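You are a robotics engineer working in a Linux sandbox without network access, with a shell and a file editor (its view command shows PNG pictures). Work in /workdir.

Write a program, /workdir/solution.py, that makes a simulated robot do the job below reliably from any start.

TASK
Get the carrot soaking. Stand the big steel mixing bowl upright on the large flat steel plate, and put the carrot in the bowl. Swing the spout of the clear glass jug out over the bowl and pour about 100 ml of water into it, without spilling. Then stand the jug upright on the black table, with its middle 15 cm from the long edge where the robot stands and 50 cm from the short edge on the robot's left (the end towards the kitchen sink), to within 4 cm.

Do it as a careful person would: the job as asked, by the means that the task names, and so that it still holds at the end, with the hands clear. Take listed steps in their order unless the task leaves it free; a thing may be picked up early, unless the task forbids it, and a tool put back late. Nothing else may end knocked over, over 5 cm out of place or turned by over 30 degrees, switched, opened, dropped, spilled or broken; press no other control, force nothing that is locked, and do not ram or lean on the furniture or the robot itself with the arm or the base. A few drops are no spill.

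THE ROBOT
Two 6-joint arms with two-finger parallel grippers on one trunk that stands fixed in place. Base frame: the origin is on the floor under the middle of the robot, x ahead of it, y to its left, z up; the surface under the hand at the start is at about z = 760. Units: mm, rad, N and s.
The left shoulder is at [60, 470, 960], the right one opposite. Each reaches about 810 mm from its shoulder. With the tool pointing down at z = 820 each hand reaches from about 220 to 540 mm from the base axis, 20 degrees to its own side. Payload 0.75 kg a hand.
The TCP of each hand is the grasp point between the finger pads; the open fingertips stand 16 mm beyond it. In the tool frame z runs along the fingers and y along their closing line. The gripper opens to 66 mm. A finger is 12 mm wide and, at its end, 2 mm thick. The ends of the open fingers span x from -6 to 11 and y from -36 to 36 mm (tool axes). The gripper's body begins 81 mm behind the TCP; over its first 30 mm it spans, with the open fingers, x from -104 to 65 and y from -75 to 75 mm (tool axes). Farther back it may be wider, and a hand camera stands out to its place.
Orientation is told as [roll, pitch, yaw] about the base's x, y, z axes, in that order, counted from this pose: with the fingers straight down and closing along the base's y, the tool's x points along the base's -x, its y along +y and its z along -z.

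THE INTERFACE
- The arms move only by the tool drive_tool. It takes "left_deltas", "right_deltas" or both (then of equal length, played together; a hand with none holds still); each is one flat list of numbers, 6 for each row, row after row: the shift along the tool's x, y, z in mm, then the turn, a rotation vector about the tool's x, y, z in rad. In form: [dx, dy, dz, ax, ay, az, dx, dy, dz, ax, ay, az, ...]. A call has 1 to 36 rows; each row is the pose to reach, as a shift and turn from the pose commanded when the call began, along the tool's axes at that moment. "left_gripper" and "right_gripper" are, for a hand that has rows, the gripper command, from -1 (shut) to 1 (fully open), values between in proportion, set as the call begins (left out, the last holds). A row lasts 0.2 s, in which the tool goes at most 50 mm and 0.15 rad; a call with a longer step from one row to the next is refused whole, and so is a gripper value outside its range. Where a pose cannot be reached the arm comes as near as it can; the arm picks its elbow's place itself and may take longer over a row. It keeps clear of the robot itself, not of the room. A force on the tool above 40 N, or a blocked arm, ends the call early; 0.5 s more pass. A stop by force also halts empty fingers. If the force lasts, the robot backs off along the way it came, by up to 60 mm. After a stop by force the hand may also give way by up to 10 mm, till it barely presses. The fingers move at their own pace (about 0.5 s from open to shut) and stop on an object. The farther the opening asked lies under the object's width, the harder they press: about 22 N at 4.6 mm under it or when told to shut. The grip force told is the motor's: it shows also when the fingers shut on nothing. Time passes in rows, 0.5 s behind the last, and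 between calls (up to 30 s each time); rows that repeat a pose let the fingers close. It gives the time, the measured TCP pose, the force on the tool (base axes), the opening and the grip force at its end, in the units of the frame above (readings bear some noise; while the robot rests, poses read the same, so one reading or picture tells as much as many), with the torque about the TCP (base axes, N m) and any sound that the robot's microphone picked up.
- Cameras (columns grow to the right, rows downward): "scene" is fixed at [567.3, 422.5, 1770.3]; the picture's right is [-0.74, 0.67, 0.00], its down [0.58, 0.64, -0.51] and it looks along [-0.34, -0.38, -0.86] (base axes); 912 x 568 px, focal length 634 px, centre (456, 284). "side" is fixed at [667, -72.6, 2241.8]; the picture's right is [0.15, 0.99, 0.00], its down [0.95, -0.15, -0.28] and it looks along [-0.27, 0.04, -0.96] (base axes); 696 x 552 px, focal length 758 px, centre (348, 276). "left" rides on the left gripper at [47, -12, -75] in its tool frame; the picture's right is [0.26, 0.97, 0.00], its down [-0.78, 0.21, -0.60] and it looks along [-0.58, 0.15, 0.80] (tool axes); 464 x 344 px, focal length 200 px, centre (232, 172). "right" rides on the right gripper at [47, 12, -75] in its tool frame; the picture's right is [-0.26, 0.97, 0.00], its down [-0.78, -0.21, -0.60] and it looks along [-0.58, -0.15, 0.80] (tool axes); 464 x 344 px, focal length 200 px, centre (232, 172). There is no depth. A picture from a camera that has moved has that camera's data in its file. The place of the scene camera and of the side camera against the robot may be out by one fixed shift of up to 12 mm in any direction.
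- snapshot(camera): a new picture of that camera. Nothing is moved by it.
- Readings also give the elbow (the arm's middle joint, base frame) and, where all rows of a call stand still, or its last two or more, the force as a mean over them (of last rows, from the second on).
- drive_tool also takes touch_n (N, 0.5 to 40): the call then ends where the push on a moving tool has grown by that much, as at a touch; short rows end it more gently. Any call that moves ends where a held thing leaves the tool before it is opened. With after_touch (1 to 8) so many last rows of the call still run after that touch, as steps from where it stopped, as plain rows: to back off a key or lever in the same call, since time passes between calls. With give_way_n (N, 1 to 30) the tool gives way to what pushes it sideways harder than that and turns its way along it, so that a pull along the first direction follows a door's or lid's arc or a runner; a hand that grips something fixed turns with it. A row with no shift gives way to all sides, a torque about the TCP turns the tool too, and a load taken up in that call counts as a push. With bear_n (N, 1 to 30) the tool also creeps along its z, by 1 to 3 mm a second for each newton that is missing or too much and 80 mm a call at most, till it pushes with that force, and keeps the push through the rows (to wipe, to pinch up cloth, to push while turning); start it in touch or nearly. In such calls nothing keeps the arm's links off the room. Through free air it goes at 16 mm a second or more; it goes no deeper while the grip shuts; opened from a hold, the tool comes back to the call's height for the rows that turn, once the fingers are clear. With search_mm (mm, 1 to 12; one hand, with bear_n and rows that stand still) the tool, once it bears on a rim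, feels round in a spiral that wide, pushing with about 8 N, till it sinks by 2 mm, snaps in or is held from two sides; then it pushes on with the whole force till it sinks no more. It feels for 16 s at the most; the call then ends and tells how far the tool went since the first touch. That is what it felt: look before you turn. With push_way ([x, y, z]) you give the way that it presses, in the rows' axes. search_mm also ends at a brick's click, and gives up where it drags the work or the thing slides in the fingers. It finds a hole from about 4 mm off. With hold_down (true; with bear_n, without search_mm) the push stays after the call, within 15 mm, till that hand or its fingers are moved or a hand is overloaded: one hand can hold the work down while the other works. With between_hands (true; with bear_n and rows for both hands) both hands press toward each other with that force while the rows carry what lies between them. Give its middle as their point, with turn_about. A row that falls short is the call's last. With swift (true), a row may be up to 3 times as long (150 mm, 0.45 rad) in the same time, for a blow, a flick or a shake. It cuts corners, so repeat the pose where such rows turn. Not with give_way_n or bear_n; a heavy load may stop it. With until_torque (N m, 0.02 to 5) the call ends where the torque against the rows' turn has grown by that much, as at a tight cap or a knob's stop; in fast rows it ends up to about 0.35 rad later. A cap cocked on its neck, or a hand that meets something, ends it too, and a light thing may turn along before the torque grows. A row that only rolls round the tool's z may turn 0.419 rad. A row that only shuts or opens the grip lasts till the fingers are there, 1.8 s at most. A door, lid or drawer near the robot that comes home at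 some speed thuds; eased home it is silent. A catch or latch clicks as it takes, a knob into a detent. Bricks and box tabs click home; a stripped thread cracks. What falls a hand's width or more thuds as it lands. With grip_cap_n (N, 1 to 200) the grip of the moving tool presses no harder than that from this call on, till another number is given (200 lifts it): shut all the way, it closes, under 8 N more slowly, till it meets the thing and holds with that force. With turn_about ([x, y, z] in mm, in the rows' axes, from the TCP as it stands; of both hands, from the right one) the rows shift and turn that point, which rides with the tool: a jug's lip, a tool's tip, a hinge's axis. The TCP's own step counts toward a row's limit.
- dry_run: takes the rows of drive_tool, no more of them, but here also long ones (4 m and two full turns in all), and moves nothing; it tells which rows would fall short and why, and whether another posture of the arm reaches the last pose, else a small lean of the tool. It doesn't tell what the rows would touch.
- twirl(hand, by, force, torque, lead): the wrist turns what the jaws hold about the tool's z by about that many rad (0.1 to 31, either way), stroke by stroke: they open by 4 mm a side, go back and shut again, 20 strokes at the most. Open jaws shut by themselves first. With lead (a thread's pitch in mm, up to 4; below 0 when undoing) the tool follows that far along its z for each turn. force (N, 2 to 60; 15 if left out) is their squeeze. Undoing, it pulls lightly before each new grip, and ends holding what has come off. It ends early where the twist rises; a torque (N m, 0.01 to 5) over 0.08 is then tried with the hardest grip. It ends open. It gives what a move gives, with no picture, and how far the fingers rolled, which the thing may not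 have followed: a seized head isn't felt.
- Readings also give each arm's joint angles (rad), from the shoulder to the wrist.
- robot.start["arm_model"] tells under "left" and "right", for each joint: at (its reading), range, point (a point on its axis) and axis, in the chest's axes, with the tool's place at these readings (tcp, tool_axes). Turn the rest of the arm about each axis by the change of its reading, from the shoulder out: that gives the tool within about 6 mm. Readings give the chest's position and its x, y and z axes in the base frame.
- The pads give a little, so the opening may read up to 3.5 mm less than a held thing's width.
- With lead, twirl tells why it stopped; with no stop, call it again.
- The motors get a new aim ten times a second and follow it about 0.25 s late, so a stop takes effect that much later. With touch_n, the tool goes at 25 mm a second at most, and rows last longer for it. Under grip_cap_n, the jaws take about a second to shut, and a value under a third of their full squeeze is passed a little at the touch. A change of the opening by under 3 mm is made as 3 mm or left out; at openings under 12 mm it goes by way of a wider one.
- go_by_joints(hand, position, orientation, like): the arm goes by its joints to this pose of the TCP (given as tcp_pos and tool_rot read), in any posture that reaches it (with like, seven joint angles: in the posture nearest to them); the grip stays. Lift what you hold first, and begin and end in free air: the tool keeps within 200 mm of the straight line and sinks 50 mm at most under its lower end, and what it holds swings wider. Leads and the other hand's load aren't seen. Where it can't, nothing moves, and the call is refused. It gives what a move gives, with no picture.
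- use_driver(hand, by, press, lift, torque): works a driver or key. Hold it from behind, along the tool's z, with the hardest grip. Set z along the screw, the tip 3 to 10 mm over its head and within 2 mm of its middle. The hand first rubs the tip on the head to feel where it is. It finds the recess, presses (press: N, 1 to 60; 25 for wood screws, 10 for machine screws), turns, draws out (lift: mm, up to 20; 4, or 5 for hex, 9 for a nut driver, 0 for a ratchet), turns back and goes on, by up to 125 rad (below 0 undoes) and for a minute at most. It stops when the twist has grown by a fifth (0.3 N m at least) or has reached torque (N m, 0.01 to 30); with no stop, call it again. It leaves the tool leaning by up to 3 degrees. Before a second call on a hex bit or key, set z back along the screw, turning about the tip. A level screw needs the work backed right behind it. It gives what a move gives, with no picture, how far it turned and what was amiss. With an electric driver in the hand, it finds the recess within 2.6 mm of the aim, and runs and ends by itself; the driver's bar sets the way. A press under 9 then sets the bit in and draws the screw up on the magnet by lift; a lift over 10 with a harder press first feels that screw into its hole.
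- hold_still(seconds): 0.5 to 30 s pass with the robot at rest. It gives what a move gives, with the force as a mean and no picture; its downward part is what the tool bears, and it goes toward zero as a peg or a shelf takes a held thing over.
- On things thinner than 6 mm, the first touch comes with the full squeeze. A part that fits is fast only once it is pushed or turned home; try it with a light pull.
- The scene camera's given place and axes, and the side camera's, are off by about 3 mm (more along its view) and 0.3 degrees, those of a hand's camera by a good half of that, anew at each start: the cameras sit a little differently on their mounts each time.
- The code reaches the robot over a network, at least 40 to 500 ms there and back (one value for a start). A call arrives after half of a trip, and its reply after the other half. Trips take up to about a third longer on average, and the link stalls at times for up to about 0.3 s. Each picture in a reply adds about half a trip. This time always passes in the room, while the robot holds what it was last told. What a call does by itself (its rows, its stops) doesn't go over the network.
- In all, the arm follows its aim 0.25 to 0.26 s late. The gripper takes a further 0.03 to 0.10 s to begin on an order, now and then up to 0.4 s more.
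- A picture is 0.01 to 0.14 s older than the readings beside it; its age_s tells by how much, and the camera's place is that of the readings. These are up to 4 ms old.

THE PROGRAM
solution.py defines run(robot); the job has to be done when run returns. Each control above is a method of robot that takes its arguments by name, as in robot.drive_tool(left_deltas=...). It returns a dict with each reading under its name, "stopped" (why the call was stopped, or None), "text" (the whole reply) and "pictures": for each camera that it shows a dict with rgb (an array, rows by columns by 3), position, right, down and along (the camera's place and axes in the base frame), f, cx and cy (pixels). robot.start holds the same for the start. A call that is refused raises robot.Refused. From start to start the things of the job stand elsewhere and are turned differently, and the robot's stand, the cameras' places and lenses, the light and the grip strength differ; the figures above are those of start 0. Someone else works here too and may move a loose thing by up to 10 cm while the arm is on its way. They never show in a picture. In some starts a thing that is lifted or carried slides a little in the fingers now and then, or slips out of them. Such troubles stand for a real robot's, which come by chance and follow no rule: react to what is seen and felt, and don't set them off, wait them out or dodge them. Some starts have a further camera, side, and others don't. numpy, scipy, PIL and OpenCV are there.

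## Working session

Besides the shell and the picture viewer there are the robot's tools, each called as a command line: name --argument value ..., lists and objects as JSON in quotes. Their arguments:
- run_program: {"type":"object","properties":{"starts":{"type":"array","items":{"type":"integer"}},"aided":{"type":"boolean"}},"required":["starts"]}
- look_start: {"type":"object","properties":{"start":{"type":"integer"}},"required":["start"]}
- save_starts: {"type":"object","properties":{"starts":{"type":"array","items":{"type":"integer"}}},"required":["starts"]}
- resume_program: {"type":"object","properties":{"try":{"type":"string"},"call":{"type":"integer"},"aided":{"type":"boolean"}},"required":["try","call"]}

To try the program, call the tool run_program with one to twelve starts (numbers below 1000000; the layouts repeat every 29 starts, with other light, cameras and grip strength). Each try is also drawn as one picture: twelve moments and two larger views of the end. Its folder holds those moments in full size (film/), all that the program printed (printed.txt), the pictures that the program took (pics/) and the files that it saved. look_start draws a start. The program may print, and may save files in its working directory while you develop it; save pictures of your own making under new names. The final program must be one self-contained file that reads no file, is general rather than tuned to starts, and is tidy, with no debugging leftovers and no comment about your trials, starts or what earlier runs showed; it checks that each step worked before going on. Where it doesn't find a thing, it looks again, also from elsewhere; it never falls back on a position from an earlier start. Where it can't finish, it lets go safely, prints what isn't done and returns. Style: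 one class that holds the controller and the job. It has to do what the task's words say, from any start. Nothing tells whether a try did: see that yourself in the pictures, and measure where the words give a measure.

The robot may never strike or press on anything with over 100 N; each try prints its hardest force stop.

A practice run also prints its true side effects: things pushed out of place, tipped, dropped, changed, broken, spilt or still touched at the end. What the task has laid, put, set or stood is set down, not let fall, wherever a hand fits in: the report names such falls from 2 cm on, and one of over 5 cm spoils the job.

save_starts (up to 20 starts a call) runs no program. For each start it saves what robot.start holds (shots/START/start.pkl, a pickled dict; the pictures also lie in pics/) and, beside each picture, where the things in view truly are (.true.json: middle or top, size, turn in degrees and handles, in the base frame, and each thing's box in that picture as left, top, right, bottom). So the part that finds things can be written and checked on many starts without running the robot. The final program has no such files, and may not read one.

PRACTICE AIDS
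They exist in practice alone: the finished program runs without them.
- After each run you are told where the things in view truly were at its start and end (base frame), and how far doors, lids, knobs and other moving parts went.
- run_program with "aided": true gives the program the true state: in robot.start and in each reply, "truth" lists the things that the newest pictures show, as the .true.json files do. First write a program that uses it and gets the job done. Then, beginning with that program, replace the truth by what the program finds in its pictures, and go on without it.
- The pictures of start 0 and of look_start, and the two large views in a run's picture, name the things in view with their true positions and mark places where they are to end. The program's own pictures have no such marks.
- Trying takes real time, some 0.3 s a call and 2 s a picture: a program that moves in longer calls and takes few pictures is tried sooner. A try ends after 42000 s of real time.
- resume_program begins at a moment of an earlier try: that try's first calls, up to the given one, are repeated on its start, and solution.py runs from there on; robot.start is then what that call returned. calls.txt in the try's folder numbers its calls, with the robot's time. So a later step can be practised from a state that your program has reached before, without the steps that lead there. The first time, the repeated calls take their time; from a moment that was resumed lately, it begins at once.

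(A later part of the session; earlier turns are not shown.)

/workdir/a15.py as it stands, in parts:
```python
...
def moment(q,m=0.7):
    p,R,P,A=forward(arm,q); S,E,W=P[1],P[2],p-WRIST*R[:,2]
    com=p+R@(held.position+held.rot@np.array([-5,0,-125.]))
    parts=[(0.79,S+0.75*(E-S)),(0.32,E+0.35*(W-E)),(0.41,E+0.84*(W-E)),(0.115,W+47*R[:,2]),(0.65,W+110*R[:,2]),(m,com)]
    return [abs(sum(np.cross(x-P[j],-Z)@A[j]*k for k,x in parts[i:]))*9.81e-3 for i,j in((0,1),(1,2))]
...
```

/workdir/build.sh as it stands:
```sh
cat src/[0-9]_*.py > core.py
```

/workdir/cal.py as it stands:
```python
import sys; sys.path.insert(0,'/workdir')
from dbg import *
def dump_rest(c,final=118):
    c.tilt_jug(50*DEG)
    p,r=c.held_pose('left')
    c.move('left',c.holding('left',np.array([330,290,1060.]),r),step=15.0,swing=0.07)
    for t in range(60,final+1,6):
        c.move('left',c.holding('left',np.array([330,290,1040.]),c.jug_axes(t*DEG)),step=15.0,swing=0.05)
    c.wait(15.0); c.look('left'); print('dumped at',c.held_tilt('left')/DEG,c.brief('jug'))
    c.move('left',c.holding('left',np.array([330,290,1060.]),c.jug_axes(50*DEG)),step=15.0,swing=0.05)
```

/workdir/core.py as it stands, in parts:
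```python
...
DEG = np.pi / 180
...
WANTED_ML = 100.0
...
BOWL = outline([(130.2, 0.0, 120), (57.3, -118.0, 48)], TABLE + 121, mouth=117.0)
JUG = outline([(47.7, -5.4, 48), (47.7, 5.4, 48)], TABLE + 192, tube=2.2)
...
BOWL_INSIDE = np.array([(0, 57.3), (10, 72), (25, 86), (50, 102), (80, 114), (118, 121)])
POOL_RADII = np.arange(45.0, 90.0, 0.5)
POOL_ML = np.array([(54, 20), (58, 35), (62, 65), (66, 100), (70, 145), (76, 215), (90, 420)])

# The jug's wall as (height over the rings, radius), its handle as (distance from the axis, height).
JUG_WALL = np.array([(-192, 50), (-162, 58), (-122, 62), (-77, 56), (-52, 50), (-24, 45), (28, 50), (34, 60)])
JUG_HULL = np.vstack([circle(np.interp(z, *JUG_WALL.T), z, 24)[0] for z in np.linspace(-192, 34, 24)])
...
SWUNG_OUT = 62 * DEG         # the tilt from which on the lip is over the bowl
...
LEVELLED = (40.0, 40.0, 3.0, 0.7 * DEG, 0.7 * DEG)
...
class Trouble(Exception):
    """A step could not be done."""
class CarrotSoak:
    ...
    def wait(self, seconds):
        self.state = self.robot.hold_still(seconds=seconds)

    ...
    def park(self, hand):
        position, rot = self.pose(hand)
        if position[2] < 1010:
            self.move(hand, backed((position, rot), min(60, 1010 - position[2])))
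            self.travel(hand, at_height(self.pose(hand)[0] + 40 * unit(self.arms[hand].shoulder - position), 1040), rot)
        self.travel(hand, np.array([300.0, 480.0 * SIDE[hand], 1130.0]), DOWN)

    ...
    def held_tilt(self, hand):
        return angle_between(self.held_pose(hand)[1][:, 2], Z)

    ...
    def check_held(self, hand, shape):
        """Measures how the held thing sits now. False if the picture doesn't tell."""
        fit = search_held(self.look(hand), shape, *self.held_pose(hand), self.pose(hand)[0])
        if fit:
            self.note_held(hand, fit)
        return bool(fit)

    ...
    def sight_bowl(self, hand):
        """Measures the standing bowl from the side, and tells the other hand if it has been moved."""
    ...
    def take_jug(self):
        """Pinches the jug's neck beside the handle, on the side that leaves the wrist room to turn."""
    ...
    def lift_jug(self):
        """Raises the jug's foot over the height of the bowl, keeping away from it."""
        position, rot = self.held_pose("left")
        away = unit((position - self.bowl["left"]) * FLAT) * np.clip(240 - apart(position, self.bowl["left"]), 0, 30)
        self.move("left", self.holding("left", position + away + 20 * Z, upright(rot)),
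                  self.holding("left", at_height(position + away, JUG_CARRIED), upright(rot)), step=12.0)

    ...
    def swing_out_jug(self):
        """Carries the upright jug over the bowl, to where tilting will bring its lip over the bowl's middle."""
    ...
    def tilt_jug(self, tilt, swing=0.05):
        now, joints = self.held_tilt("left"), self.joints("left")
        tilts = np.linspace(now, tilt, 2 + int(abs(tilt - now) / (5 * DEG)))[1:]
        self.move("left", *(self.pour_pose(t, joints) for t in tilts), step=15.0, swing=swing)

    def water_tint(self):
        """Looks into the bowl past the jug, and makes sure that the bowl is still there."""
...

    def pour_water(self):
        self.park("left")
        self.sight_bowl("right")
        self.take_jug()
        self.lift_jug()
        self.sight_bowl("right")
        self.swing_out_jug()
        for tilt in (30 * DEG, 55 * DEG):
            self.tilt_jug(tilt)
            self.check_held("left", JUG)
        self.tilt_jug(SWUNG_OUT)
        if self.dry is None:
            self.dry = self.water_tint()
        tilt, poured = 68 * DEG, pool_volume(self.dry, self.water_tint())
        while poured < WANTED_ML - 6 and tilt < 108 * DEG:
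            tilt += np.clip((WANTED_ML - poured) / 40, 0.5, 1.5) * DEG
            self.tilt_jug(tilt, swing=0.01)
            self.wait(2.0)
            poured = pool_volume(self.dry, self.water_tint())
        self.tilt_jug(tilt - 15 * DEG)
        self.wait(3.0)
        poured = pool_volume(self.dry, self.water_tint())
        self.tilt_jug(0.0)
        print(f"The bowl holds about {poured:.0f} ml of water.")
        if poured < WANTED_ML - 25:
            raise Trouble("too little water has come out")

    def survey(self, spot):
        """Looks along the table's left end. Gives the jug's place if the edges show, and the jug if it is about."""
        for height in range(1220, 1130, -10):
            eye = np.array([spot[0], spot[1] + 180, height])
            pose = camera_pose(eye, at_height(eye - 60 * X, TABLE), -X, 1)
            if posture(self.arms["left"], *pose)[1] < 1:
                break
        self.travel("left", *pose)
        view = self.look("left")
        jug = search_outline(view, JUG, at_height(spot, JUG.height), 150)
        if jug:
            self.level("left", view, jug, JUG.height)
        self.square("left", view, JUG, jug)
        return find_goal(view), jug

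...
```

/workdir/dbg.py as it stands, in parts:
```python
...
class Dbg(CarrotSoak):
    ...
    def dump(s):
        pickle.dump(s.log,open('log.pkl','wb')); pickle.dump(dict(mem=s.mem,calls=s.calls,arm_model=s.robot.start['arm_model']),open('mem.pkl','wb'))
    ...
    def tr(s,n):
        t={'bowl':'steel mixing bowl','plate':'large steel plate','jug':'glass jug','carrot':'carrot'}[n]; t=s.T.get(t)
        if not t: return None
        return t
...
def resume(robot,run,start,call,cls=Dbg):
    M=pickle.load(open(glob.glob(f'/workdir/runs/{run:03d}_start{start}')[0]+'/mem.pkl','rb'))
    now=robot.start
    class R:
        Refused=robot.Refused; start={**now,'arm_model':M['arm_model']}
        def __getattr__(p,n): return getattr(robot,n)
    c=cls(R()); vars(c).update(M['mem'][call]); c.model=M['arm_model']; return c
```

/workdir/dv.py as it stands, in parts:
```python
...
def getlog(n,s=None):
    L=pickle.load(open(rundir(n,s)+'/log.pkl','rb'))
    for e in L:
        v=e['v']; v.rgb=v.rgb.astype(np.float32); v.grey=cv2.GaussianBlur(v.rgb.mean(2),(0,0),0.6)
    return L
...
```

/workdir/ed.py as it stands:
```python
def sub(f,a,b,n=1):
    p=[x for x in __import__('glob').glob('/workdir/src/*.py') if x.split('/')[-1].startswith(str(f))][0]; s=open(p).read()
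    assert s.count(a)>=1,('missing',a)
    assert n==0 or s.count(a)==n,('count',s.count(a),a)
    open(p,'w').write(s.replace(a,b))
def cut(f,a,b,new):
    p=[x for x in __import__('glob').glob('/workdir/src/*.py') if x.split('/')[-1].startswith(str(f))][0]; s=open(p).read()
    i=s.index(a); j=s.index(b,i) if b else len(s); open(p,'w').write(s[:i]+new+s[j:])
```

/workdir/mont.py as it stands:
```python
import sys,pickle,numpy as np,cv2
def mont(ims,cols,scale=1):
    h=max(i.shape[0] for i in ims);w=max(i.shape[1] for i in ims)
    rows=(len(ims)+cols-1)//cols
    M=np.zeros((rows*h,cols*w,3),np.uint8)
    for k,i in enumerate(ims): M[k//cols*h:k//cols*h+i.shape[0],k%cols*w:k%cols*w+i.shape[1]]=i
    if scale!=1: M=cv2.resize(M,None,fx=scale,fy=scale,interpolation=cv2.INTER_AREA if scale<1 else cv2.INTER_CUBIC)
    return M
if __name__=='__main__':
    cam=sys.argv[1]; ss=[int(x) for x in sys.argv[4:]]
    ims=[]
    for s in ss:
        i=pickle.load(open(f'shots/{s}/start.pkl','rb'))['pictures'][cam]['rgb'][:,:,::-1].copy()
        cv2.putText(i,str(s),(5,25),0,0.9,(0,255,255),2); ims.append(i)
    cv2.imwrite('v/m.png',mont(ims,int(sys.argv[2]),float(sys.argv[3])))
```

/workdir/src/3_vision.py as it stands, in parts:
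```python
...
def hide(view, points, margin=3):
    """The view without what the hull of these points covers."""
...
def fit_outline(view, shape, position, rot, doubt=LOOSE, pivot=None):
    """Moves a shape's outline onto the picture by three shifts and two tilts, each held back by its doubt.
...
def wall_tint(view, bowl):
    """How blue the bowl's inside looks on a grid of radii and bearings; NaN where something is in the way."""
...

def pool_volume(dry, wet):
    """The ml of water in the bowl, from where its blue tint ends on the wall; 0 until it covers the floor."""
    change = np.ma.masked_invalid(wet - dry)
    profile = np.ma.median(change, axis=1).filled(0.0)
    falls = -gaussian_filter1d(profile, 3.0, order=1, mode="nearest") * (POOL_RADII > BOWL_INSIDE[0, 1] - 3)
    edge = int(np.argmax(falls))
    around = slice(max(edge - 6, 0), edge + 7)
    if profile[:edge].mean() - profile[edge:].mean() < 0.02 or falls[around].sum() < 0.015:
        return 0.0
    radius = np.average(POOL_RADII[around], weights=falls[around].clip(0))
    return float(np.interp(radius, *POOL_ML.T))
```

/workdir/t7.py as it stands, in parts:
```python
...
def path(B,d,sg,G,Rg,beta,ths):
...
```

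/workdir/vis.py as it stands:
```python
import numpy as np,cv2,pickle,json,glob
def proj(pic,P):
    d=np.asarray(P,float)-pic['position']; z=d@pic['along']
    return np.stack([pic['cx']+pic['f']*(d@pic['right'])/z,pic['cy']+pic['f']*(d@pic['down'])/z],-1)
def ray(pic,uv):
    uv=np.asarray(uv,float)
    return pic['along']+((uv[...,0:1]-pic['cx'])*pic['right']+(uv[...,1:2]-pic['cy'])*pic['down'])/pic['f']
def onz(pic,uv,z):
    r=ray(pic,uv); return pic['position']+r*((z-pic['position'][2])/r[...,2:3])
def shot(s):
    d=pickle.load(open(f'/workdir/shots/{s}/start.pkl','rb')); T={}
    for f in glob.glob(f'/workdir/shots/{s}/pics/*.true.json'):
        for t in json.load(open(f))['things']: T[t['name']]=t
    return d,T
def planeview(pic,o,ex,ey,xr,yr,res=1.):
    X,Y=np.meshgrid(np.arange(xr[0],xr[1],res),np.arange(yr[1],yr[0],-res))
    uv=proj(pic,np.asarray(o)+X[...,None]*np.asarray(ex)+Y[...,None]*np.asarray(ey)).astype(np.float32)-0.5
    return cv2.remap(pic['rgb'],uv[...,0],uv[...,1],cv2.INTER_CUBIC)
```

View /workdir/v/m.png

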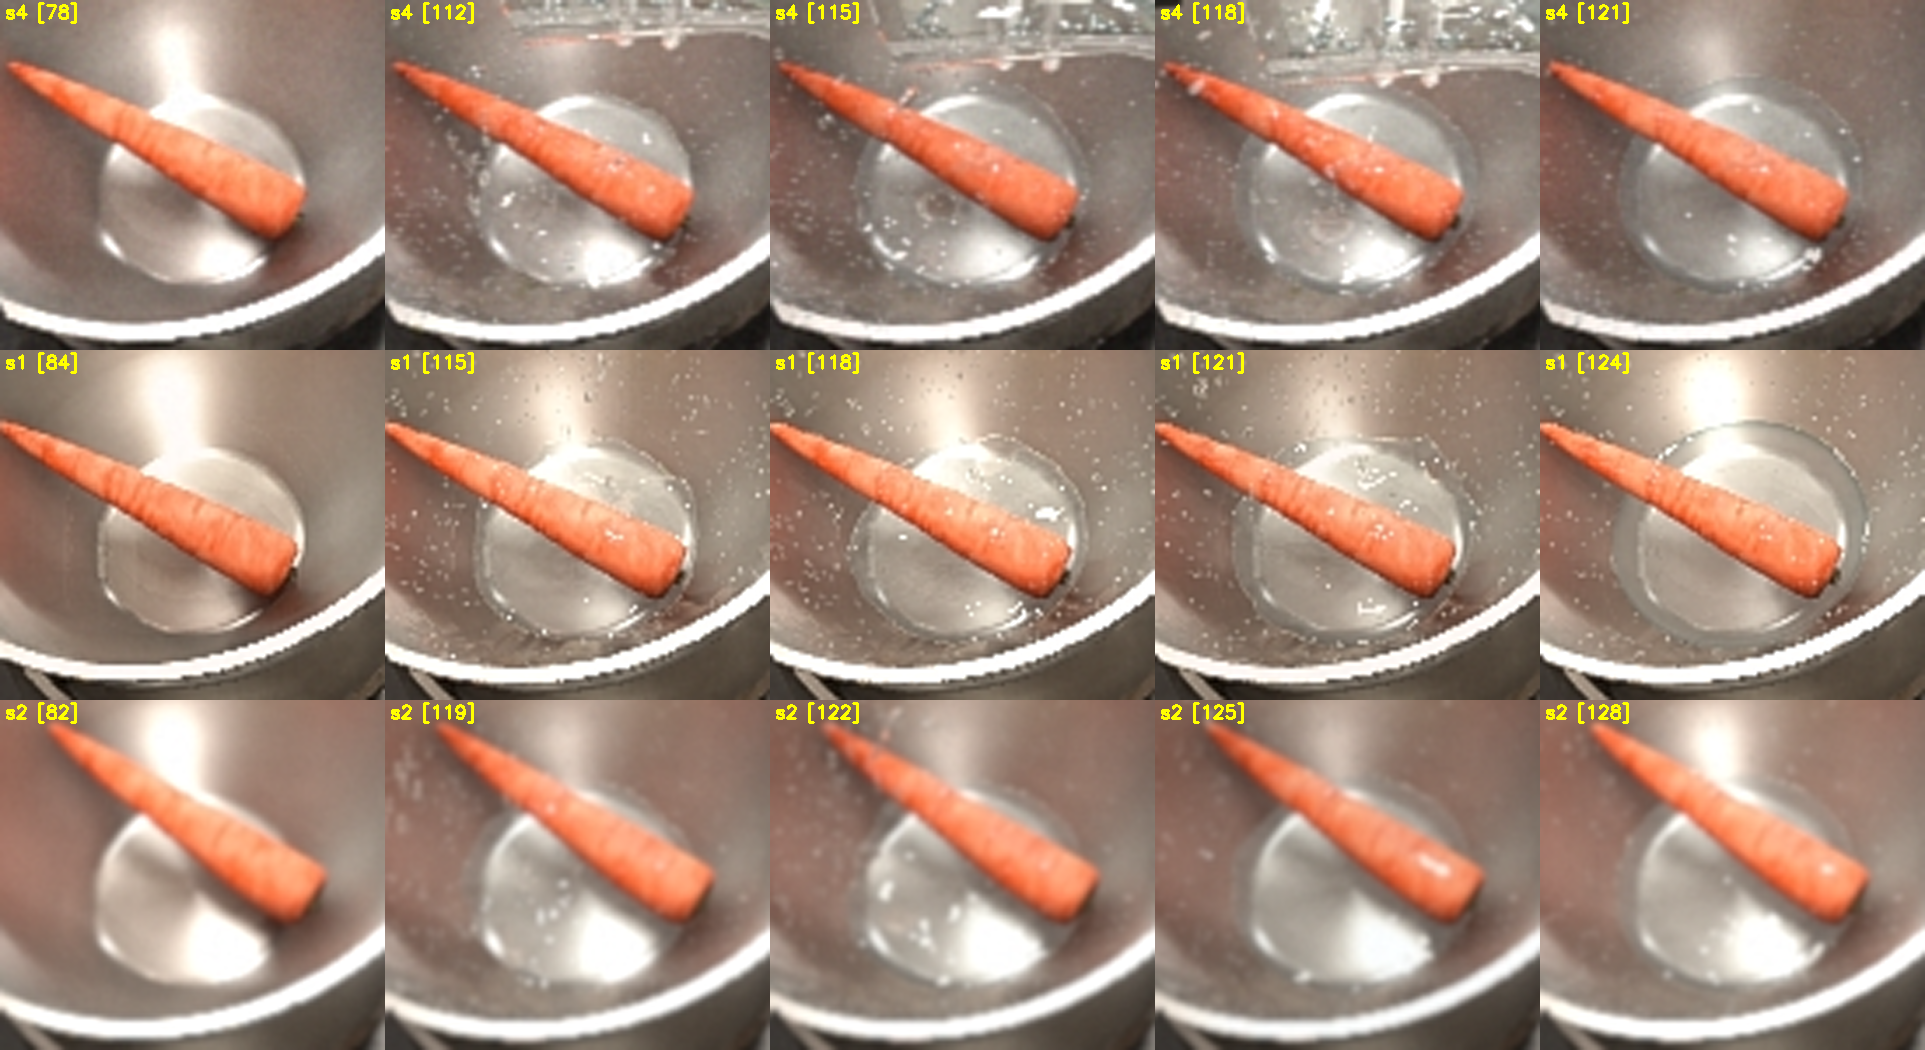

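```bash
cd /workdir && for s in 6 2 27; do grep "^tilt" runs/023_start$s/dbg.txt | tail -6 | awk '{printf "%s/%s:%s  ",$2,$10,$4}'; echo; done; cat >> cal.py <<'E'
def radius(c):
    return np.interp(pool_volume(c.dry,CarrotSoak.water_tint(c)),POOL_ML[:,1],POOL_ML[:,0])
def watch_flow(c,n,dt):
    out=[]
    for _ in range(n):
        if dt: c.wait(dt)
        r=radius(c); out.append('%.1fs:%.1f/%d:%.1f'%(c.state['time_s'],c.held_tilt('left')/DEG,c.tr('jug')['tilt'],r))
    print(*out)
E
cat > solution.py <<'E'
import sys; sys.path.insert(0,'/workdir')
from cal import *
def run(robot):
    c=resume(robot,23,4,79)
    try:
        c.tilt_jug(78*DEG); c.wait(2.0); c.tilt_jug(84*DEG,swing=0.01)
        watch_flow(c,14,1.0); c.tilt_jug(76*DEG); watch_flow(c,3,1.5)
        dump_rest(c)
    finally: c.dump()
E
```

```text
83.0/t84:0  84.6/t85:66  85.5/t86:86  86.2/t87:91  86.2/t87:104  71.7/t72:96  
82.8/t85:54  84.4/t87:55  85.3/t88:67  86.3/t89:80  86.3/t89:97  72.0/t74:101  
80.0/t82:0  81.5/t83:0  82.8/t85:42  84.4/t86:91  85.4/t87:100  69.8/t71:112  
```

resume_program --try "023_start4" --call 79 --aided true

```text
start 4: the program ran to its end; ended at 235 s after 54 calls; force stops 1, the hardest at 40 N; side effects: jug tipped; spilled 257 ml or g; jug is still touched; something was spilt; picture: runs/027_start4/film.png
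truly, at the start (base frame, mm): steel mixing bowl middle [360.0, -223.0, 822.0], turned 4.0 degrees; large steel plate middle [390.0, 79.0, 772.0], turned -83.0 degrees; carrot middle [280.0, -470.0, 776.0], turned -1.0 degrees; glass jug middle [302.0, 338.0, 873.0], turned -79.0 degrees; black glass table top [350.0, -100.0, 760.0], turned 90.0 degrees; big burner knob middle [510.0, -197.0, 843.0], turned to 0.0 degrees (shut 0.0, open 160.0); small burner knob middle [510.0, 163.0, 843.0], turned to 0.0 degrees (shut 0.0, open 160.0); banana leaf middle [659.0, -197.0, 950.0], its own corners [[721.0, -299.0, 954.0], [702.0, -86.0, 955.0], [598.0, -95.0, 959.0], [616.0, -308.0, 958.0]], 100% lying open; white plate middle [685.0, -197.0, 944.0], turned 90.0 degrees
truly, at the end (base frame, mm): steel mixing bowl middle [379.0, 85.0, 826.0], turned 7.0 degrees; large steel plate middle [391.0, 81.0, 772.0], turned -84.0 degrees; carrot middle [384.0, 102.0, 808.0], turned -114.0 degrees; glass jug middle [326.0, 213.0, 1023.0], turned 58.0 degrees; black glass table top [350.0, -100.0, 760.0], turned 90.0 degrees; small burner knob middle [510.0, 163.0, 843.0], turned to 0.0 degrees (shut 0.0, open 160.0); idli pot lid middle [578.0, 470.0, 909.0], turned 90.0 degrees; idli pot middle [578.0, 470.0, 821.0], turned 118.0 degrees; big burner knob middle [510.0, -197.0, 843.0], turned to 0.0 degrees (shut 0.0, open 160.0); cauliflower middle [330.0, 615.0, 826.0], turned 90.0 degrees
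truly, parts that move: big burner knob turns from 0 (shut) to 160 (open) degrees: 0 at the start, 0 to 0 on the way, 0 at the end; small burner knob turns from 0 (shut) to 160 (open) degrees: 0 at the start, 0 to 0 on the way, 0 at the end
161.2s:83.7/84:59.0 163.0s:83.7/84:59.1 164.7s:83.7/84:59.7 166.5s:83.7/84:59.0 168.2s:83.7/84:59.9 170.0s:83.7/84:59.8 171.9s:83.7/84:59.5 173.7s:83.7/84:61.1 175.4s:83.6/84:60.0 177.3s:83.6/84:60.4 179.0s:83.6/84:59.9 180.8s:83.6/84:59.8 182.5s:83.6/84:59.2 184.3s:83.6/84:60.4
188.1s:76.3/77:60.9 190.4s:76.4/77:61.0 192.6s:76.4/77:61.0
[119 196s] STOP drive_tool stopped in row 4 (left hand): the force on the tool passed its limit at 40 N  [-16.7, 12.1, -16.2] [1.1, -6.8, -1.9]
dumped at 114.5368835854379 jug [320, 220, 1101] y-44 t114 z956
```

```bash
cd /workdir && cat > pl.py <<'E'
from dv import *
def plot(curves,xs,ylim,title='',size=(620,330)):
    W,H=size; im=np.full((H,W,3),255,np.uint8)
    fx=lambda x:(np.asarray(x)-xs[0])/(xs[-1]-xs[0])*(W-20)+10; fy=lambda y:H-15-(np.asarray(y)-ylim[0])/(ylim[1]-ylim[0])*(H-30)
    for x in np.arange(np.ceil(xs[0]/5)*5,xs[-1],5): cv2.line(im,(int(fx(x)),0),(int(fx(x)),H),(225,225,225)); cv2.putText(im,'%d'%x,(int(fx(x))-8,H-3),0,0.35,(0,0,0))
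    for y in np.arange(-0.1,0.31,0.05): cv2.line(im,(0,int(fy(y))),(W,int(fy(y))),(225,225,225) if abs(y)>1e-6 else (0,0,0))
    for k,c in enumerate(curves):
        col=tuple(int(a) for a in cv2.applyColorMap(np.uint8([[k*255//max(len(curves)-1,1)]]),cv2.COLORMAP_TURBO)[0,0])
        cv2.polylines(im,[np.int32(np.c_[fx(xs),fy(np.nan_to_num(c))]*16)],False,col,1,cv2.LINE_AA,4)
    cv2.putText(im,title,(W-200,15),0,0.5,(0,0,0)); return im
E
cat > t22.py <<'E'
from pl import *
import warnings; warnings.simplefilter('ignore')
core.POOL_RADII=R=np.arange(20.,90,0.5)
def tint(e):
    position,rot=e['held']['left']; view=hide(e['v'],position+e['bowl']['right']-e['bowl']['left']+JUG_HULL@rot.T)
    bowl=fit_outline(view,BOWL,e['bowl']['right'],np.eye(3),LEVELLED)
    heights = np.interp(R, BOWL_INSIDE[:, 1], BOWL_INSIDE[:, 0])
    return core.wall_tint(view,bowl),bowl
ims=[]
for s in (4,1,2,6,27):
    L=[e for e in getlog(23,s) if 'water_tint' in e['by']]
    dry=tint(L[0])[0]; ims.append(plot([np.nanmedian(tint(e)[0]-dry,axis=1) for e in L[-8:]],R,(-0.04,0.16),f's{s}'))
    if s==4: d4=dry
L=[e for e in getlog(27,4) if 'water_tint' in e['by']]
ims.append(plot([np.nanmedian(tint(e)[0]-d4,axis=1) for e in L[::2]],R,(-0.04,0.16),'27 s4'))
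cv2.imwrite('v/m.png',mont(ims,3))
E
python t22.py
```

```text
(no output)
```

View /workdir/v/m.png

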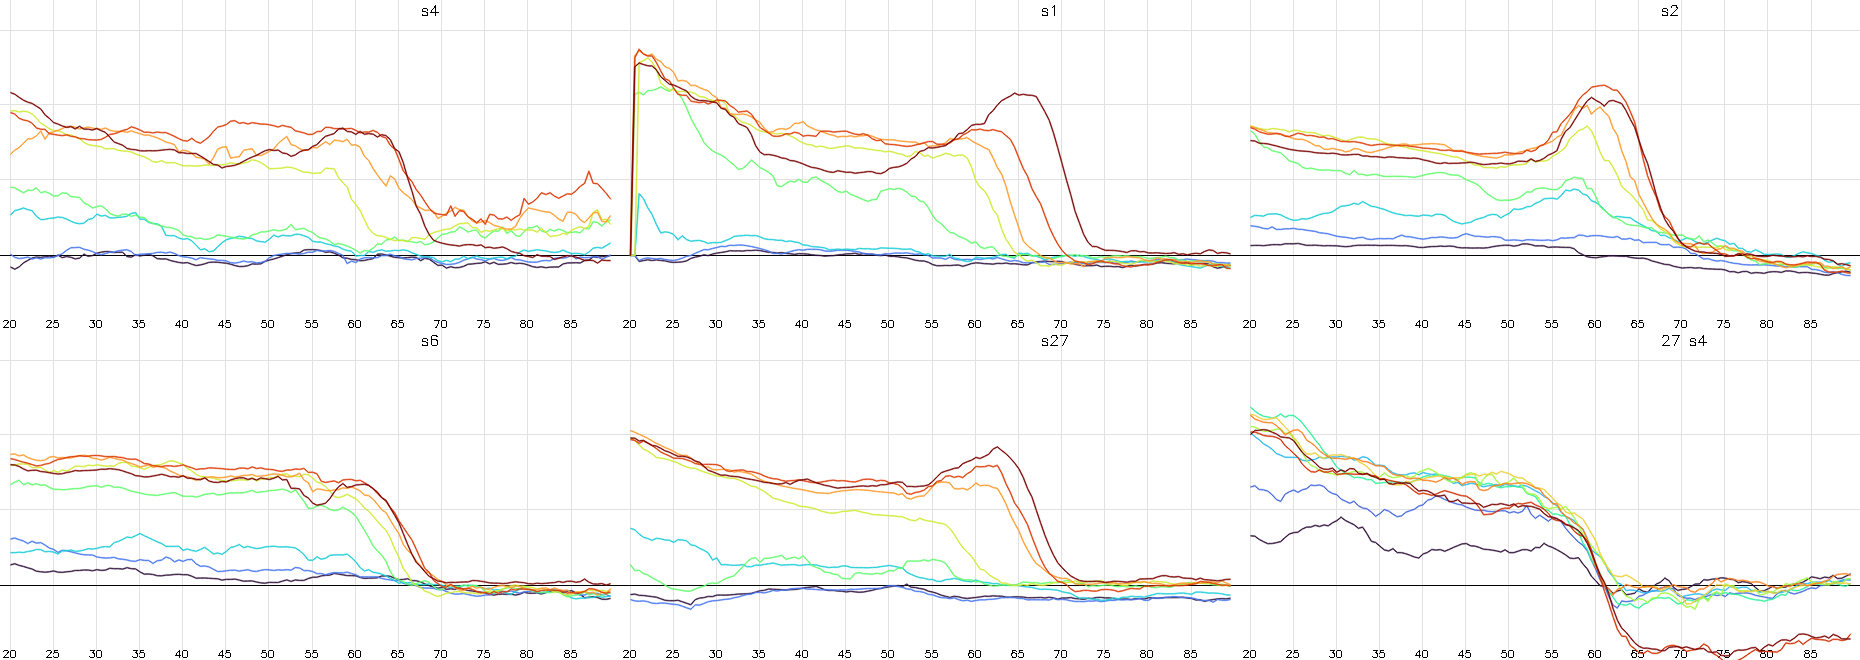

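```bash
cd /workdir && sed -n 116,125p runs/023_start1/calls.txt | tr '\n' ';'; cat > solution.py <<'E'
import sys; sys.path.insert(0,'/workdir')
from cal import *
def run(robot):
    c=resume(robot,23,1,121)
    try:
        watch_flow(c,5,0.5); c.tilt_jug(79*DEG,swing=0.015); watch_flow(c,2,1.5); c.tilt_jug(70*DEG); watch_flow(c,2,1.5)
        dump_rest(c)
    finally: c.dump()
E
```

```text
116 209.9 s drive_tool;117 212.6 s hold_still;118 212.8 s snapshot;119 213.7 s drive_tool;120 216.4 s hold_still;121 216.5 s snapshot;122 218.5 s drive_tool;123 222.2 s hold_still;124 222.3 s snapshot;125 228.7 s drive_tool;
```

resume_program --try "023_start1" --call 121 --aided true

```text
start 1: the program ran to its end; ended at 281 s after 36 calls; force stops 1, the hardest at 40 N; side effects: jug tipped; spilled 202 ml or g; jug is still touched; something was spilt; picture: runs/028_start1/film.png
truly, at the start (base frame, mm): steel mixing bowl middle [360.0, -200.0, 822.0], turned 90.0 degrees; large steel plate middle [331.0, 76.0, 772.0], turned 4.0 degrees; carrot middle [334.0, -441.0, 776.0], turned -91.0 degrees; glass jug middle [297.0, 310.0, 873.0], turned 179.0 degrees; black glass table top [350.0, -100.0, 760.0], turned 90.0 degrees; big burner knob middle [510.0, -197.0, 843.0], turned to 0.0 degrees (shut 0.0, open 160.0); small burner knob middle [510.0, 163.0, 843.0], turned to 0.0 degrees (shut 0.0, open 160.0); banana leaf middle [659.0, -197.0, 950.0], its own corners [[721.0, -299.0, 954.0], [702.0, -86.0, 955.0], [598.0, -95.0, 959.0], [616.0, -308.0, 958.0]], 100% lying open; white plate middle [685.0, -197.0, 944.0], turned 90.0 degrees
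truly, at the end (base frame, mm): steel mixing bowl middle [334.0, 86.0, 826.0], turned 89.0 degrees; large steel plate middle [331.0, 76.0, 772.0], turned 4.0 degrees; carrot middle [335.0, 106.0, 808.0], turned -114.0 degrees; glass jug middle [346.0, 206.0, 1016.0], turned 130.0 degrees; black glass table top [350.0, -100.0, 760.0], turned 90.0 degrees; small burner knob middle [510.0, 163.0, 843.0], turned to 0.0 degrees (shut 0.0, open 160.0); idli pot lid middle [578.0, 470.0, 909.0], turned 90.0 degrees; idli pot middle [578.0, 470.0, 821.0], turned 118.0 degrees; cauliflower middle [330.0, 615.0, 826.0], turned 90.0 degrees
truly, parts that move: big burner knob turns from 0 (shut) to 160 (open) degrees: 0 at the start, 0 to 0 on the way, 0 at the end; small burner knob turns from 0 (shut) to 160 (open) degrees: 0 at the start, 0 to 0 on the way, 0 at the end; mixer knob turns from 0 (shut) to 60 (open) degrees: 0 at the start, 0 to 0 on the way, 0 at the end
217.8s:84.3/87:66.6 219.3s:84.3/87:66.5 220.7s:84.3/87:66.8 222.2s:84.3/87:70.0 223.6s:84.3/87:70.5
228.3s:79.2/81:70.5 230.7s:79.2/81:70.5
234.7s:70.0/71:70.5 237.1s:70.0/71:70.5
[143 240s] STOP drive_tool stopped in row 4 (left hand): the force on the tool passed its limit at 40 N  [-14.3, 12.2, -14.2] [0.1, -1.0, 0.1]
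dumped at 114.52803181417585 jug [345, 213, 1107] y-152 t116 z960
```

```bash
cd /workdir && cat > t23.py <<'E'
from pl import *
import warnings; warnings.simplefilter('ignore')
R=core.POOL_RADII
def tint(e):
    position,rot=e['held']['left']; view=hide(e['v'],position+e['bowl']['right']-e['bowl']['left']+JUG_HULL@rot.T)
    bowl=fit_outline(view,BOWL,e['bowl']['right'],np.eye(3),LEVELLED)
    return core.wall_tint(view,bowl)
def edge(ch):
    p=np.nanmedian(ch,axis=1)
    if np.isnan(p[20:60]).any(): return np.nan,0
    p=np.nan_to_num(p); f=-gaussian_filter1d(p,3.0,order=1,mode='nearest')*(R>54); k=np.argmax(f); a=slice(max(k-6,0),k+7)
    return np.average(R[a],weights=f[a].clip(0)),f[k]
W=lambda r,s:[e for e in getlog(r,s) if 'water_tint' in e['by']]
C=[(f'{r}/{s}',W(r0,s)[0],W(r,s)[-1]) for r0,r,s in [(23,27,4),(23,23,4),(23,28,1),(23,23,2),(23,23,6),(23,23,27),(22,22,18),(22,22,20)]]
for dh in (0,3,6):
    core.BOWL_INSIDE=np.array([(0, 57.3), (10, 72), (25, 86), (50, 102), (80, 114), (118, 121)]) if dh==0 else np.array([(0,57.3-dh/0.9),(dh+13,72),(dh+28,86),(118,121)])
    print('dh',dh)
    for n,d,w in C:
        ch=tint(w)-tint(d); r,f=edge(ch)
        print(' ',n,'%.1f %.4f'%(r,f),np.array([edge(ch[:,k:k+15])[0]-r for k in range(0,120,15)]))
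E
python t23.py
```

```text
dh 0
  27/4 61.0 0.0065 [ nan -0.8 -1.5  0.9 -5.3  3.4  0.5 -0.4]
  23/4 66.5 0.0068 [ nan -0.4 -0.9 -0.6  7.5  nan  0.6 -0. ]
  28/1 70.5 0.0089 [ nan  0.5  0.1  0.6  nan  nan -0.  -0.8]
  23/2 66.1 0.0078 [ nan  0.2 -0.1  0.8 11.8  1.4 -0.2  0.3]
  23/6 65.5 0.0052 [ nan -0.5  nan -0.   nan  0.6  0.9 -0.2]
  23/27 67.1 0.0067 [ nan -0.5 -0.2 -1.5  9.2  nan -0.2 -0.6]
  22/18 65.5 0.0072 [ nan  0.5  0.9  2.6  nan  nan -0.5 -1. ]
  22/20 66.3 0.0077 [ nan -0.4 -0.4 -0.3  nan  nan -0.8 -0.3]
dh 3
  27/4 60.3 0.0065 [ nan -0.9 -1.7  1.6 22.   3.6  0.8 -1.2]
  23/4 65.5 0.0063 [ nan -0.7 -0.9  1.4 12.1  nan  0.1 -1.2]
  28/1 69.5 0.0087 [-1.9 -0.4  0.4  4.   nan  nan -0.1 -1.9]
  23/2 64.6 0.0074 [ nan -0.3  0.9  3.8 17.5  4.8 -0.1  0.2]
  23/6 64.0 0.0042 [-1.5 -0.9  nan  2.3  nan  4.1  1.8 -1. ]
  23/27 66.4 0.0057 [ nan -1.4 -0.4  1.  13.4  nan -1.  -2. ]
  22/18 65.4 0.0071 [ nan -1.2  0.1  3.5  nan  nan -1.1 -2.9]
  22/20 65.0 0.0071 [ nan -0.9  0.4  2.2  6.9  nan -0.5 -1. ]
dh 6
  27/4 59.9 0.0067 [-2.8 -1.4 -1.3  4.  -3.5  nan  0.3 -1.9]
  23/4 64.7 0.0060 [-2.6 -1.2 -0.5  2.9 15.2  nan  0.3 -1.6]
  28/1 69.3 0.0086 [-3.2 -1.4 -0.1  5.2  nan  nan -0.4 -3. ]
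  23/2 63.6 0.0072 [ nan -0.2  1.5  5.  20.6  7.  -0.1 -0.1]
  23/6 65.4 0.0031 [-4.3 -3.4  nan  1.5  nan  3.7  0.1 -3.5]
  23/27 66.4 0.0056 [ nan -2.4 -0.5  1.7 14.9  nan -1.8 -3.3]
  22/18 64.6 0.0060 [ nan -1.5  0.5  5.2  nan  nan -1.3 -3.5]
  22/20 64.4 0.0062 [-5.1 -1.4  0.2  5.3  9.4  nan -0.2 -1.9]
```

```bash
cd /workdir && cat > e5.py <<'E'
from ed import *
cut(2,"POOL_RADII =","# The jug's wall",'''POOL_RADII = np.arange(35.0, 90.0, 0.5)
POOL_ML = np.array([(54, 15), (57.3, 32), (61, 73), (66.5, 136), (70.5, 188), (76, 270), (90, 520)])
PUDDLE_ML = 10.0
ML_PER_TILT = 24 / DEG       # what the pouring jug gives as it tilts on

''')
cut(3,"def pool_volume",None,'''def pool_volume(dry, wet):
    """The ml of water in the bowl, from where its blue tint ends on the wall, or a puddle's if only the floor has it."""
    profile = np.ma.median(np.ma.masked_invalid(wet - dry), axis=1).filled(0.0)
    falls = -gaussian_filter1d(profile, 3.0, order=1, mode="nearest") * (POOL_RADII > BOWL_INSIDE[0, 1] - 3)
    edge = int(np.argmax(falls))
    around = slice(max(edge - 6, 0), edge + 7)
    if profile[:edge].mean() - profile[edge:].mean() > 0.025 and falls[around].sum() > 0.02:
        radius = np.average(POOL_RADII[around], weights=falls[around].clip(0))
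        return float(np.interp(radius, *POOL_ML.T))
    return PUDDLE_ML * (profile[POOL_RADII < 55].mean() - profile[POOL_RADII > 70].mean() > 0.012)


''')
cut(6,"    def pour_water","    def survey",'''    def sip(self, tilt, wet):
        """Tips the jug that far for a moment. Gives the ml in the bowl, which only show once the water is still."""
        if wet:
            self.tilt_jug(tilt - 2 * DEG, swing=0.03)
        self.tilt_jug(tilt, swing=0.01)
        self.wait(2.0)
        if not wet and not pool_volume(self.dry, self.water_tint()):
            return 0.0
        self.tilt_jug(tilt - 7 * DEG, swing=0.025)
        self.wait(3.5)
        return pool_volume(self.dry, self.water_tint())

    def pour_water(self):
        self.park("left")
        self.sight_bowl("right")
        self.take_jug()
        self.lift_jug()
        self.sight_bowl("right")
        self.swing_out_jug()
        for tilt in (30 * DEG, 55 * DEG):
            self.tilt_jug(tilt)
            self.check_held("left", JUG)
        self.tilt_jug(SWUNG_OUT)
        if self.dry is None:
            self.dry = self.water_tint()
        tilt, poured = 69 * DEG, pool_volume(self.dry, self.water_tint())
        self.tilt_jug(tilt)
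        while poured < WANTED_ML - 7 and tilt < 108 * DEG:
            tilt += np.clip(0.75 * (WANTED_ML - poured) / ML_PER_TILT, 0.25 * DEG, 1.5 * DEG)
            poured = self.sip(tilt, poured > 0 or self.held_tilt("left") < tilt - 4 * DEG)
        self.tilt_jug(0.0)
        print(f"The bowl holds about {poured:.0f} ml of water.")
        if poured < WANTED_ML - 25:
            raise Trouble("too little water has come out")

''')
E
python e5.py; tail -5 src/3_vision.py; sh build.sh; cat >> cal.py <<'E'
class Measure(Dbg):
    """whole job up to the pour, then empties the jug on the table"""
    def stand_jug(s):
        s.tilt_jug(50*DEG); dump_rest(s)
class Fill(Dbg):
    def run(s):
        t=s.tr('plate')['centre']; s.bowl={'left':np.array([t[0],t[1],885.]),'right':np.array([t[0],t[1],885.])}
        s.park('right'); s.take_jug(); s.lift_jug(); s.swing_out_jug(); dump_rest(s)
E
cat > solution.py <<'E'
import sys; sys.path.insert(0,'/workdir')
import cal,dbg
def run(robot): dbg.run(robot,cal.Measure)
E
python -c "import cal"
```

```text
        radius = np.average(POOL_RADII[around], weights=falls[around].clip(0))
        return float(np.interp(radius, *POOL_ML.T))
    return PUDDLE_ML * (profile[POOL_RADII < 55].mean() - profile[POOL_RADII > 70].mean() > 0.012)
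```

run_program --starts '[13,7,17,26,28]' --aided true

```text
start 13: the program ran to its end; ended at 309 s after 155 calls; force stops 1, the hardest at 40 N; side effects: jug tipped; spilled 68 ml or g; thali was pushed out of place; jug is still touched; mixing bowl is still touched; something was spilt; picture: runs/029_start13/film.png
truly, at the start (base frame, mm): steel mixing bowl middle [352.0, -129.0, 822.0], turned 84.0 degrees; large steel plate middle [370.0, 170.0, 772.0], turned 90.0 degrees; carrot middle [415.0, -381.0, 776.0], turned -84.0 degrees; glass jug middle [386.0, 385.0, 873.0], turned -180.0 degrees; black glass table top [350.0, 0.0, 760.0], turned 90.0 degrees; small burner knob middle [510.0, 263.0, 843.0], turned to 0.0 degrees (shut 0.0, open 160.0); big burner knob middle [510.0, -97.0, 843.0], turned to 0.0 degrees (shut 0.0, open 160.0); banana leaf middle [659.0, -97.0, 950.0], its own corners [[721.0, -199.0, 954.0], [702.0, 14.0, 955.0], [598.0, 5.0, 959.0], [616.0, -208.0, 958.0]], 100% lying open; white plate middle [685.0, -97.0, 944.0], turned 90.0 degrees
truly, at the end (base frame, mm): steel mixing bowl middle [286.0, 214.0, 826.0], turned 97.0 degrees; large steel plate middle [328.0, 201.0, 772.0], turned 92.0 degrees; carrot middle [298.0, 197.0, 806.0], turned 141.0 degrees; glass jug middle [364.0, 212.0, 1029.0], turned 133.0 degrees; black glass table top [350.0, 0.0, 760.0], turned 90.0 degrees; small burner knob middle [510.0, 263.0, 843.0], turned to 0.0 degrees (shut 0.0, open 160.0); big burner knob middle [510.0, -97.0, 843.0], turned to 0.0 degrees (shut 0.0, open 160.0); idli pot lid middle [578.0, 570.0, 909.0], turned 90.0 degrees
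truly, parts that move: small burner knob turns from 0 (shut) to 160 (open) degrees: 0 at the start, 0 to 0 on the way, 0 at the end; big burner knob turns from 0 (shut) to 160 (open) degrees: 0 at the start, 0 to 0 on the way, 0 at the end; mixer knob turns from 0 (shut) to 60 (open) degrees: 0 at the start, 0 to 0 on the way, 0 at the end; mixer drive coupling turns from 0 (shut) to 360 (open) degrees: 0 at the start, 0 to 0 on the way, 0 at the end; mixer safety pin slides from 0 (shut) to 4 (open) mm: -0 at the start, -0 to -0 on the way, -0 at the end
The bowl holds about 102 ml of water.
dumped at 114.54884173234024 jug [360, 223, 1105] y-121 t117 z959
Done.

start 7: the program ran to its end; ended at 392 s after 208 calls; force stops 0; side effects: jug tipped; spilled 200 ml or g; jug is still touched; something was spilt; picture: runs/029_start7/film.png
truly, at the start (base frame, mm): steel mixing bowl middle [358.0, -111.0, 822.0], turned 2.0 degrees; large steel plate middle [331.0, 180.0, 772.0], turned 91.0 degrees; carrot middle [291.0, -393.0, 776.0], turned 108.0 degrees; glass jug middle [386.0, 385.0, 873.0], turned -180.0 degrees; black glass table top [350.0, 0.0, 760.0], turned 90.0 degrees; big burner knob middle [510.0, -97.0, 843.0], turned to 0.0 degrees (shut 0.0, open 160.0); small burner knob middle [510.0, 263.0, 843.0], turned to 0.0 degrees (shut 0.0, open 160.0); banana leaf middle [659.0, -97.0, 950.0], its own corners [[721.0, -199.0, 954.0], [702.0, 14.0, 955.0], [598.0, 5.0, 959.0], [616.0, -208.0, 958.0]], 100% lying open; white plate middle [685.0, -97.0, 944.0], turned 90.0 degrees
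truly, at the end (base frame, mm): steel mixing bowl middle [328.0, 160.0, 826.0], turned 4.0 degrees; large steel plate middle [334.0, 180.0, 772.0], turned 91.0 degrees; carrot middle [342.0, 148.0, 801.0], turned 131.0 degrees; glass jug middle [351.0, 218.0, 1023.0], turned 131.0 degrees; black glass table top [350.0, 0.0, 760.0], turned 90.0 degrees; small burner knob middle [510.0, 263.0, 843.0], turned to 0.0 degrees (shut 0.0, open 160.0); idli pot lid middle [578.0, 570.0, 909.0], turned 90.0 degrees; big burner knob middle [510.0, -97.0, 843.0], turned to 0.0 degrees (shut 0.0, open 160.0)
truly, parts that move: big burner knob turns from 0 (shut) to 160 (open) degrees: 0 at the start, 0 to 0 on the way, 0 at the end; small burner knob turns from 0 (shut) to 160 (open) degrees: 0 at the start, 0 to 0 on the way, 0 at the end
Trying to put the carrot in the bowl: the carrot is no longer where it was.
Trying to pour the water: the jug has slipped out of the fingers.
The bowl holds about 104 ml of water.
dumped at 114.32258395689927 jug [346, 225, 1099] y-139 t116 z953
Done.

start 17: the program ran to its end; ended at 307 s after 151 calls; force stops 0; side effects: jug tipped; spilled 199 ml or g; jug is still touched; something was spilt; picture: runs/029_start17/film.png
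truly, at the start (base frame, mm): steel mixing bowl middle [360.0, -150.0, 822.0], turned 90.0 degrees; large steel plate middle [370.0, 120.0, 772.0], turned 90.0 degrees; carrot middle [371.0, -408.0, 776.0], turned -77.0 degrees; glass jug middle [346.0, 357.0, 873.0], turned -81.0 degrees; black glass table top [350.0, -50.0, 760.0], turned 90.0 degrees; small burner knob middle [510.0, 213.0, 843.0], turned to 0.0 degrees (shut 0.0, open 160.0); big burner knob middle [510.0, -147.0, 843.0], turned to 0.0 degrees (shut 0.0, open 160.0); banana leaf middle [659.0, -147.0, 950.0], its own corners [[721.0, -249.0, 954.0], [702.0, -36.0, 955.0], [598.0, -45.0, 959.0], [616.0, -258.0, 958.0]], 100% lying open
truly, at the end (base frame, mm): steel mixing bowl middle [362.0, 108.0, 826.0], turned 90.0 degrees; large steel plate middle [370.0, 120.0, 772.0], turned 90.0 degrees; carrot middle [372.0, 123.0, 809.0], turned -117.0 degrees; glass jug middle [325.0, 213.0, 1024.0], turned 56.0 degrees; black glass table top [350.0, -50.0, 760.0], turned 90.0 degrees; small burner knob middle [510.0, 213.0, 843.0], turned to 0.0 degrees (shut 0.0, open 160.0); idli pot lid middle [578.0, 520.0, 909.0], turned 90.0 degrees; big burner knob middle [510.0, -147.0, 843.0], turned to 0.0 degrees (shut 0.0, open 160.0)
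truly, parts that move: small burner knob turns from 0 (shut) to 160 (open) degrees: 0 at the start, 0 to 0 on the way, 0 at the end; big burner knob turns from 0 (shut) to 160 (open) degrees: 0 at the start, 0 to 0 on the way, 0 at the end
The bowl holds about 96 ml of water.
dumped at 114.48214591436395 jug [322, 224, 1104] y-39 t116 z958
Done.

start 26: the program ran to its end; ended at 293 s after 156 calls; force stops 1, the hardest at 40 N; side effects: jug tipped; spilled 176 ml or g; jug is still touched; something was spilt; picture: runs/029_start26/film.png
truly, at the start (base frame, mm): steel mixing bowl middle [339.0, -152.0, 822.0], turned 89.0 degrees; large steel plate middle [370.0, 120.0, 772.0], turned 90.0 degrees; carrot middle [285.0, -337.0, 776.0], turned 176.0 degrees; glass jug middle [303.0, 348.0, 873.0], turned 2.0 degrees; black glass table top [350.0, -50.0, 760.0], turned 90.0 degrees; big burner knob middle [510.0, -147.0, 843.0], turned to 0.0 degrees (shut 0.0, open 160.0); small burner knob middle [510.0, 213.0, 843.0], turned to 0.0 degrees (shut 0.0, open 160.0); banana leaf middle [659.0, -147.0, 950.0], its own corners [[721.0, -249.0, 954.0], [702.0, -36.0, 955.0], [598.0, -45.0, 959.0], [616.0, -258.0, 958.0]], 100% lying open
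truly, at the end (base frame, mm): steel mixing bowl middle [357.0, 110.0, 826.0], turned 91.0 degrees; large steel plate middle [368.0, 123.0, 772.0], turned 90.0 degrees; carrot middle [363.0, 128.0, 803.0], turned -119.0 degrees; glass jug middle [355.0, 216.0, 1027.0], turned 130.0 degrees; black glass table top [350.0, -50.0, 760.0], turned 90.0 degrees; small burner knob middle [510.0, 213.0, 843.0], turned to 0.0 degrees (shut 0.0, open 160.0); idli pot lid middle [578.0, 520.0, 909.0], turned 90.0 degrees; big burner knob middle [510.0, -147.0, 843.0], turned to 0.0 degrees (shut 0.0, open 160.0)
truly, parts that move: big burner knob turns from 0 (shut) to 160 (open) degrees: 0 at the start, 0 to 0 on the way, 0 at the end; small burner knob turns from 0 (shut) to 160 (open) degrees: 0 at the start, 0 to 0 on the way, 0 at the end; mixer knob turns from 0 (shut) to 60 (open) degrees: 0 at the start, 0 to 0 on the way, 0 at the end
The bowl holds about 102 ml of water.
dumped at 114.33366529806102 jug [352, 223, 1102] y-131 t115 z956
Done.

start 28: the program ran to its end; ended at 358 s after 150 calls; force stops 2, the hardest at 40 N; side effects: jug tipped; spilled 175 ml or g; jug is still touched; something was spilt; picture: runs/029_start28/film.png
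truly, at the start (base frame, mm): steel mixing bowl middle [346.0, -279.0, 822.0], turned -93.0 degrees; large steel plate middle [355.0, 1.0, 772.0], turned 88.0 degrees; carrot middle [306.0, -539.0, 776.0], turned -1.0 degrees; glass jug middle [291.0, 320.0, 873.0], turned -96.0 degrees; black glass table top [350.0, -150.0, 760.0], turned 90.0 degrees; small burner knob middle [510.0, 113.0, 843.0], turned to 0.0 degrees (shut 0.0, open 160.0); big burner knob middle [510.0, -247.0, 843.0], turned to 0.0 degrees (shut 0.0, open 160.0); banana leaf middle [659.0, -247.0, 950.0], its own corners [[721.0, -349.0, 954.0], [702.0, -136.0, 955.0], [598.0, -145.0, 959.0], [616.0, -358.0, 958.0]], 100% lying open; white plate middle [685.0, -247.0, 944.0], turned 90.0 degrees
truly, at the end (base frame, mm): steel mixing bowl middle [356.0, 7.0, 826.0], turned -91.0 degrees; large steel plate middle [356.0, 3.0, 772.0], turned 88.0 degrees; carrot middle [365.0, 23.0, 809.0], turned -120.0 degrees; glass jug middle [316.0, 215.0, 1024.0], turned 35.0 degrees; black glass table top [350.0, -150.0, 760.0], turned 90.0 degrees; small burner knob middle [510.0, 113.0, 843.0], turned to 0.0 degrees (shut 0.0, open 160.0); idli pot lid middle [578.0, 420.0, 909.0], turned 90.0 degrees; idli pot middle [578.0, 420.0, 821.0], turned 118.0 degrees; cauliflower middle [330.0, 565.0, 826.0], turned 90.0 degrees; big burner knob middle [510.0, -247.0, 843.0], turned to 0.0 degrees (shut 0.0, open 160.0)
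truly, parts that move: small burner knob turns from 0 (shut) to 160 (open) degrees: 0 at the start, 0 to 0 on the way, 0 at the end; big burner knob turns from 0 (shut) to 160 (open) degrees: 0 at the start, 0 to 0 on the way, 0 at the end
The bowl holds about 103 ml of water.
dumped at 114.80888054268118 jug [313, 222, 1098] y-34 t115 z952
Done.
```

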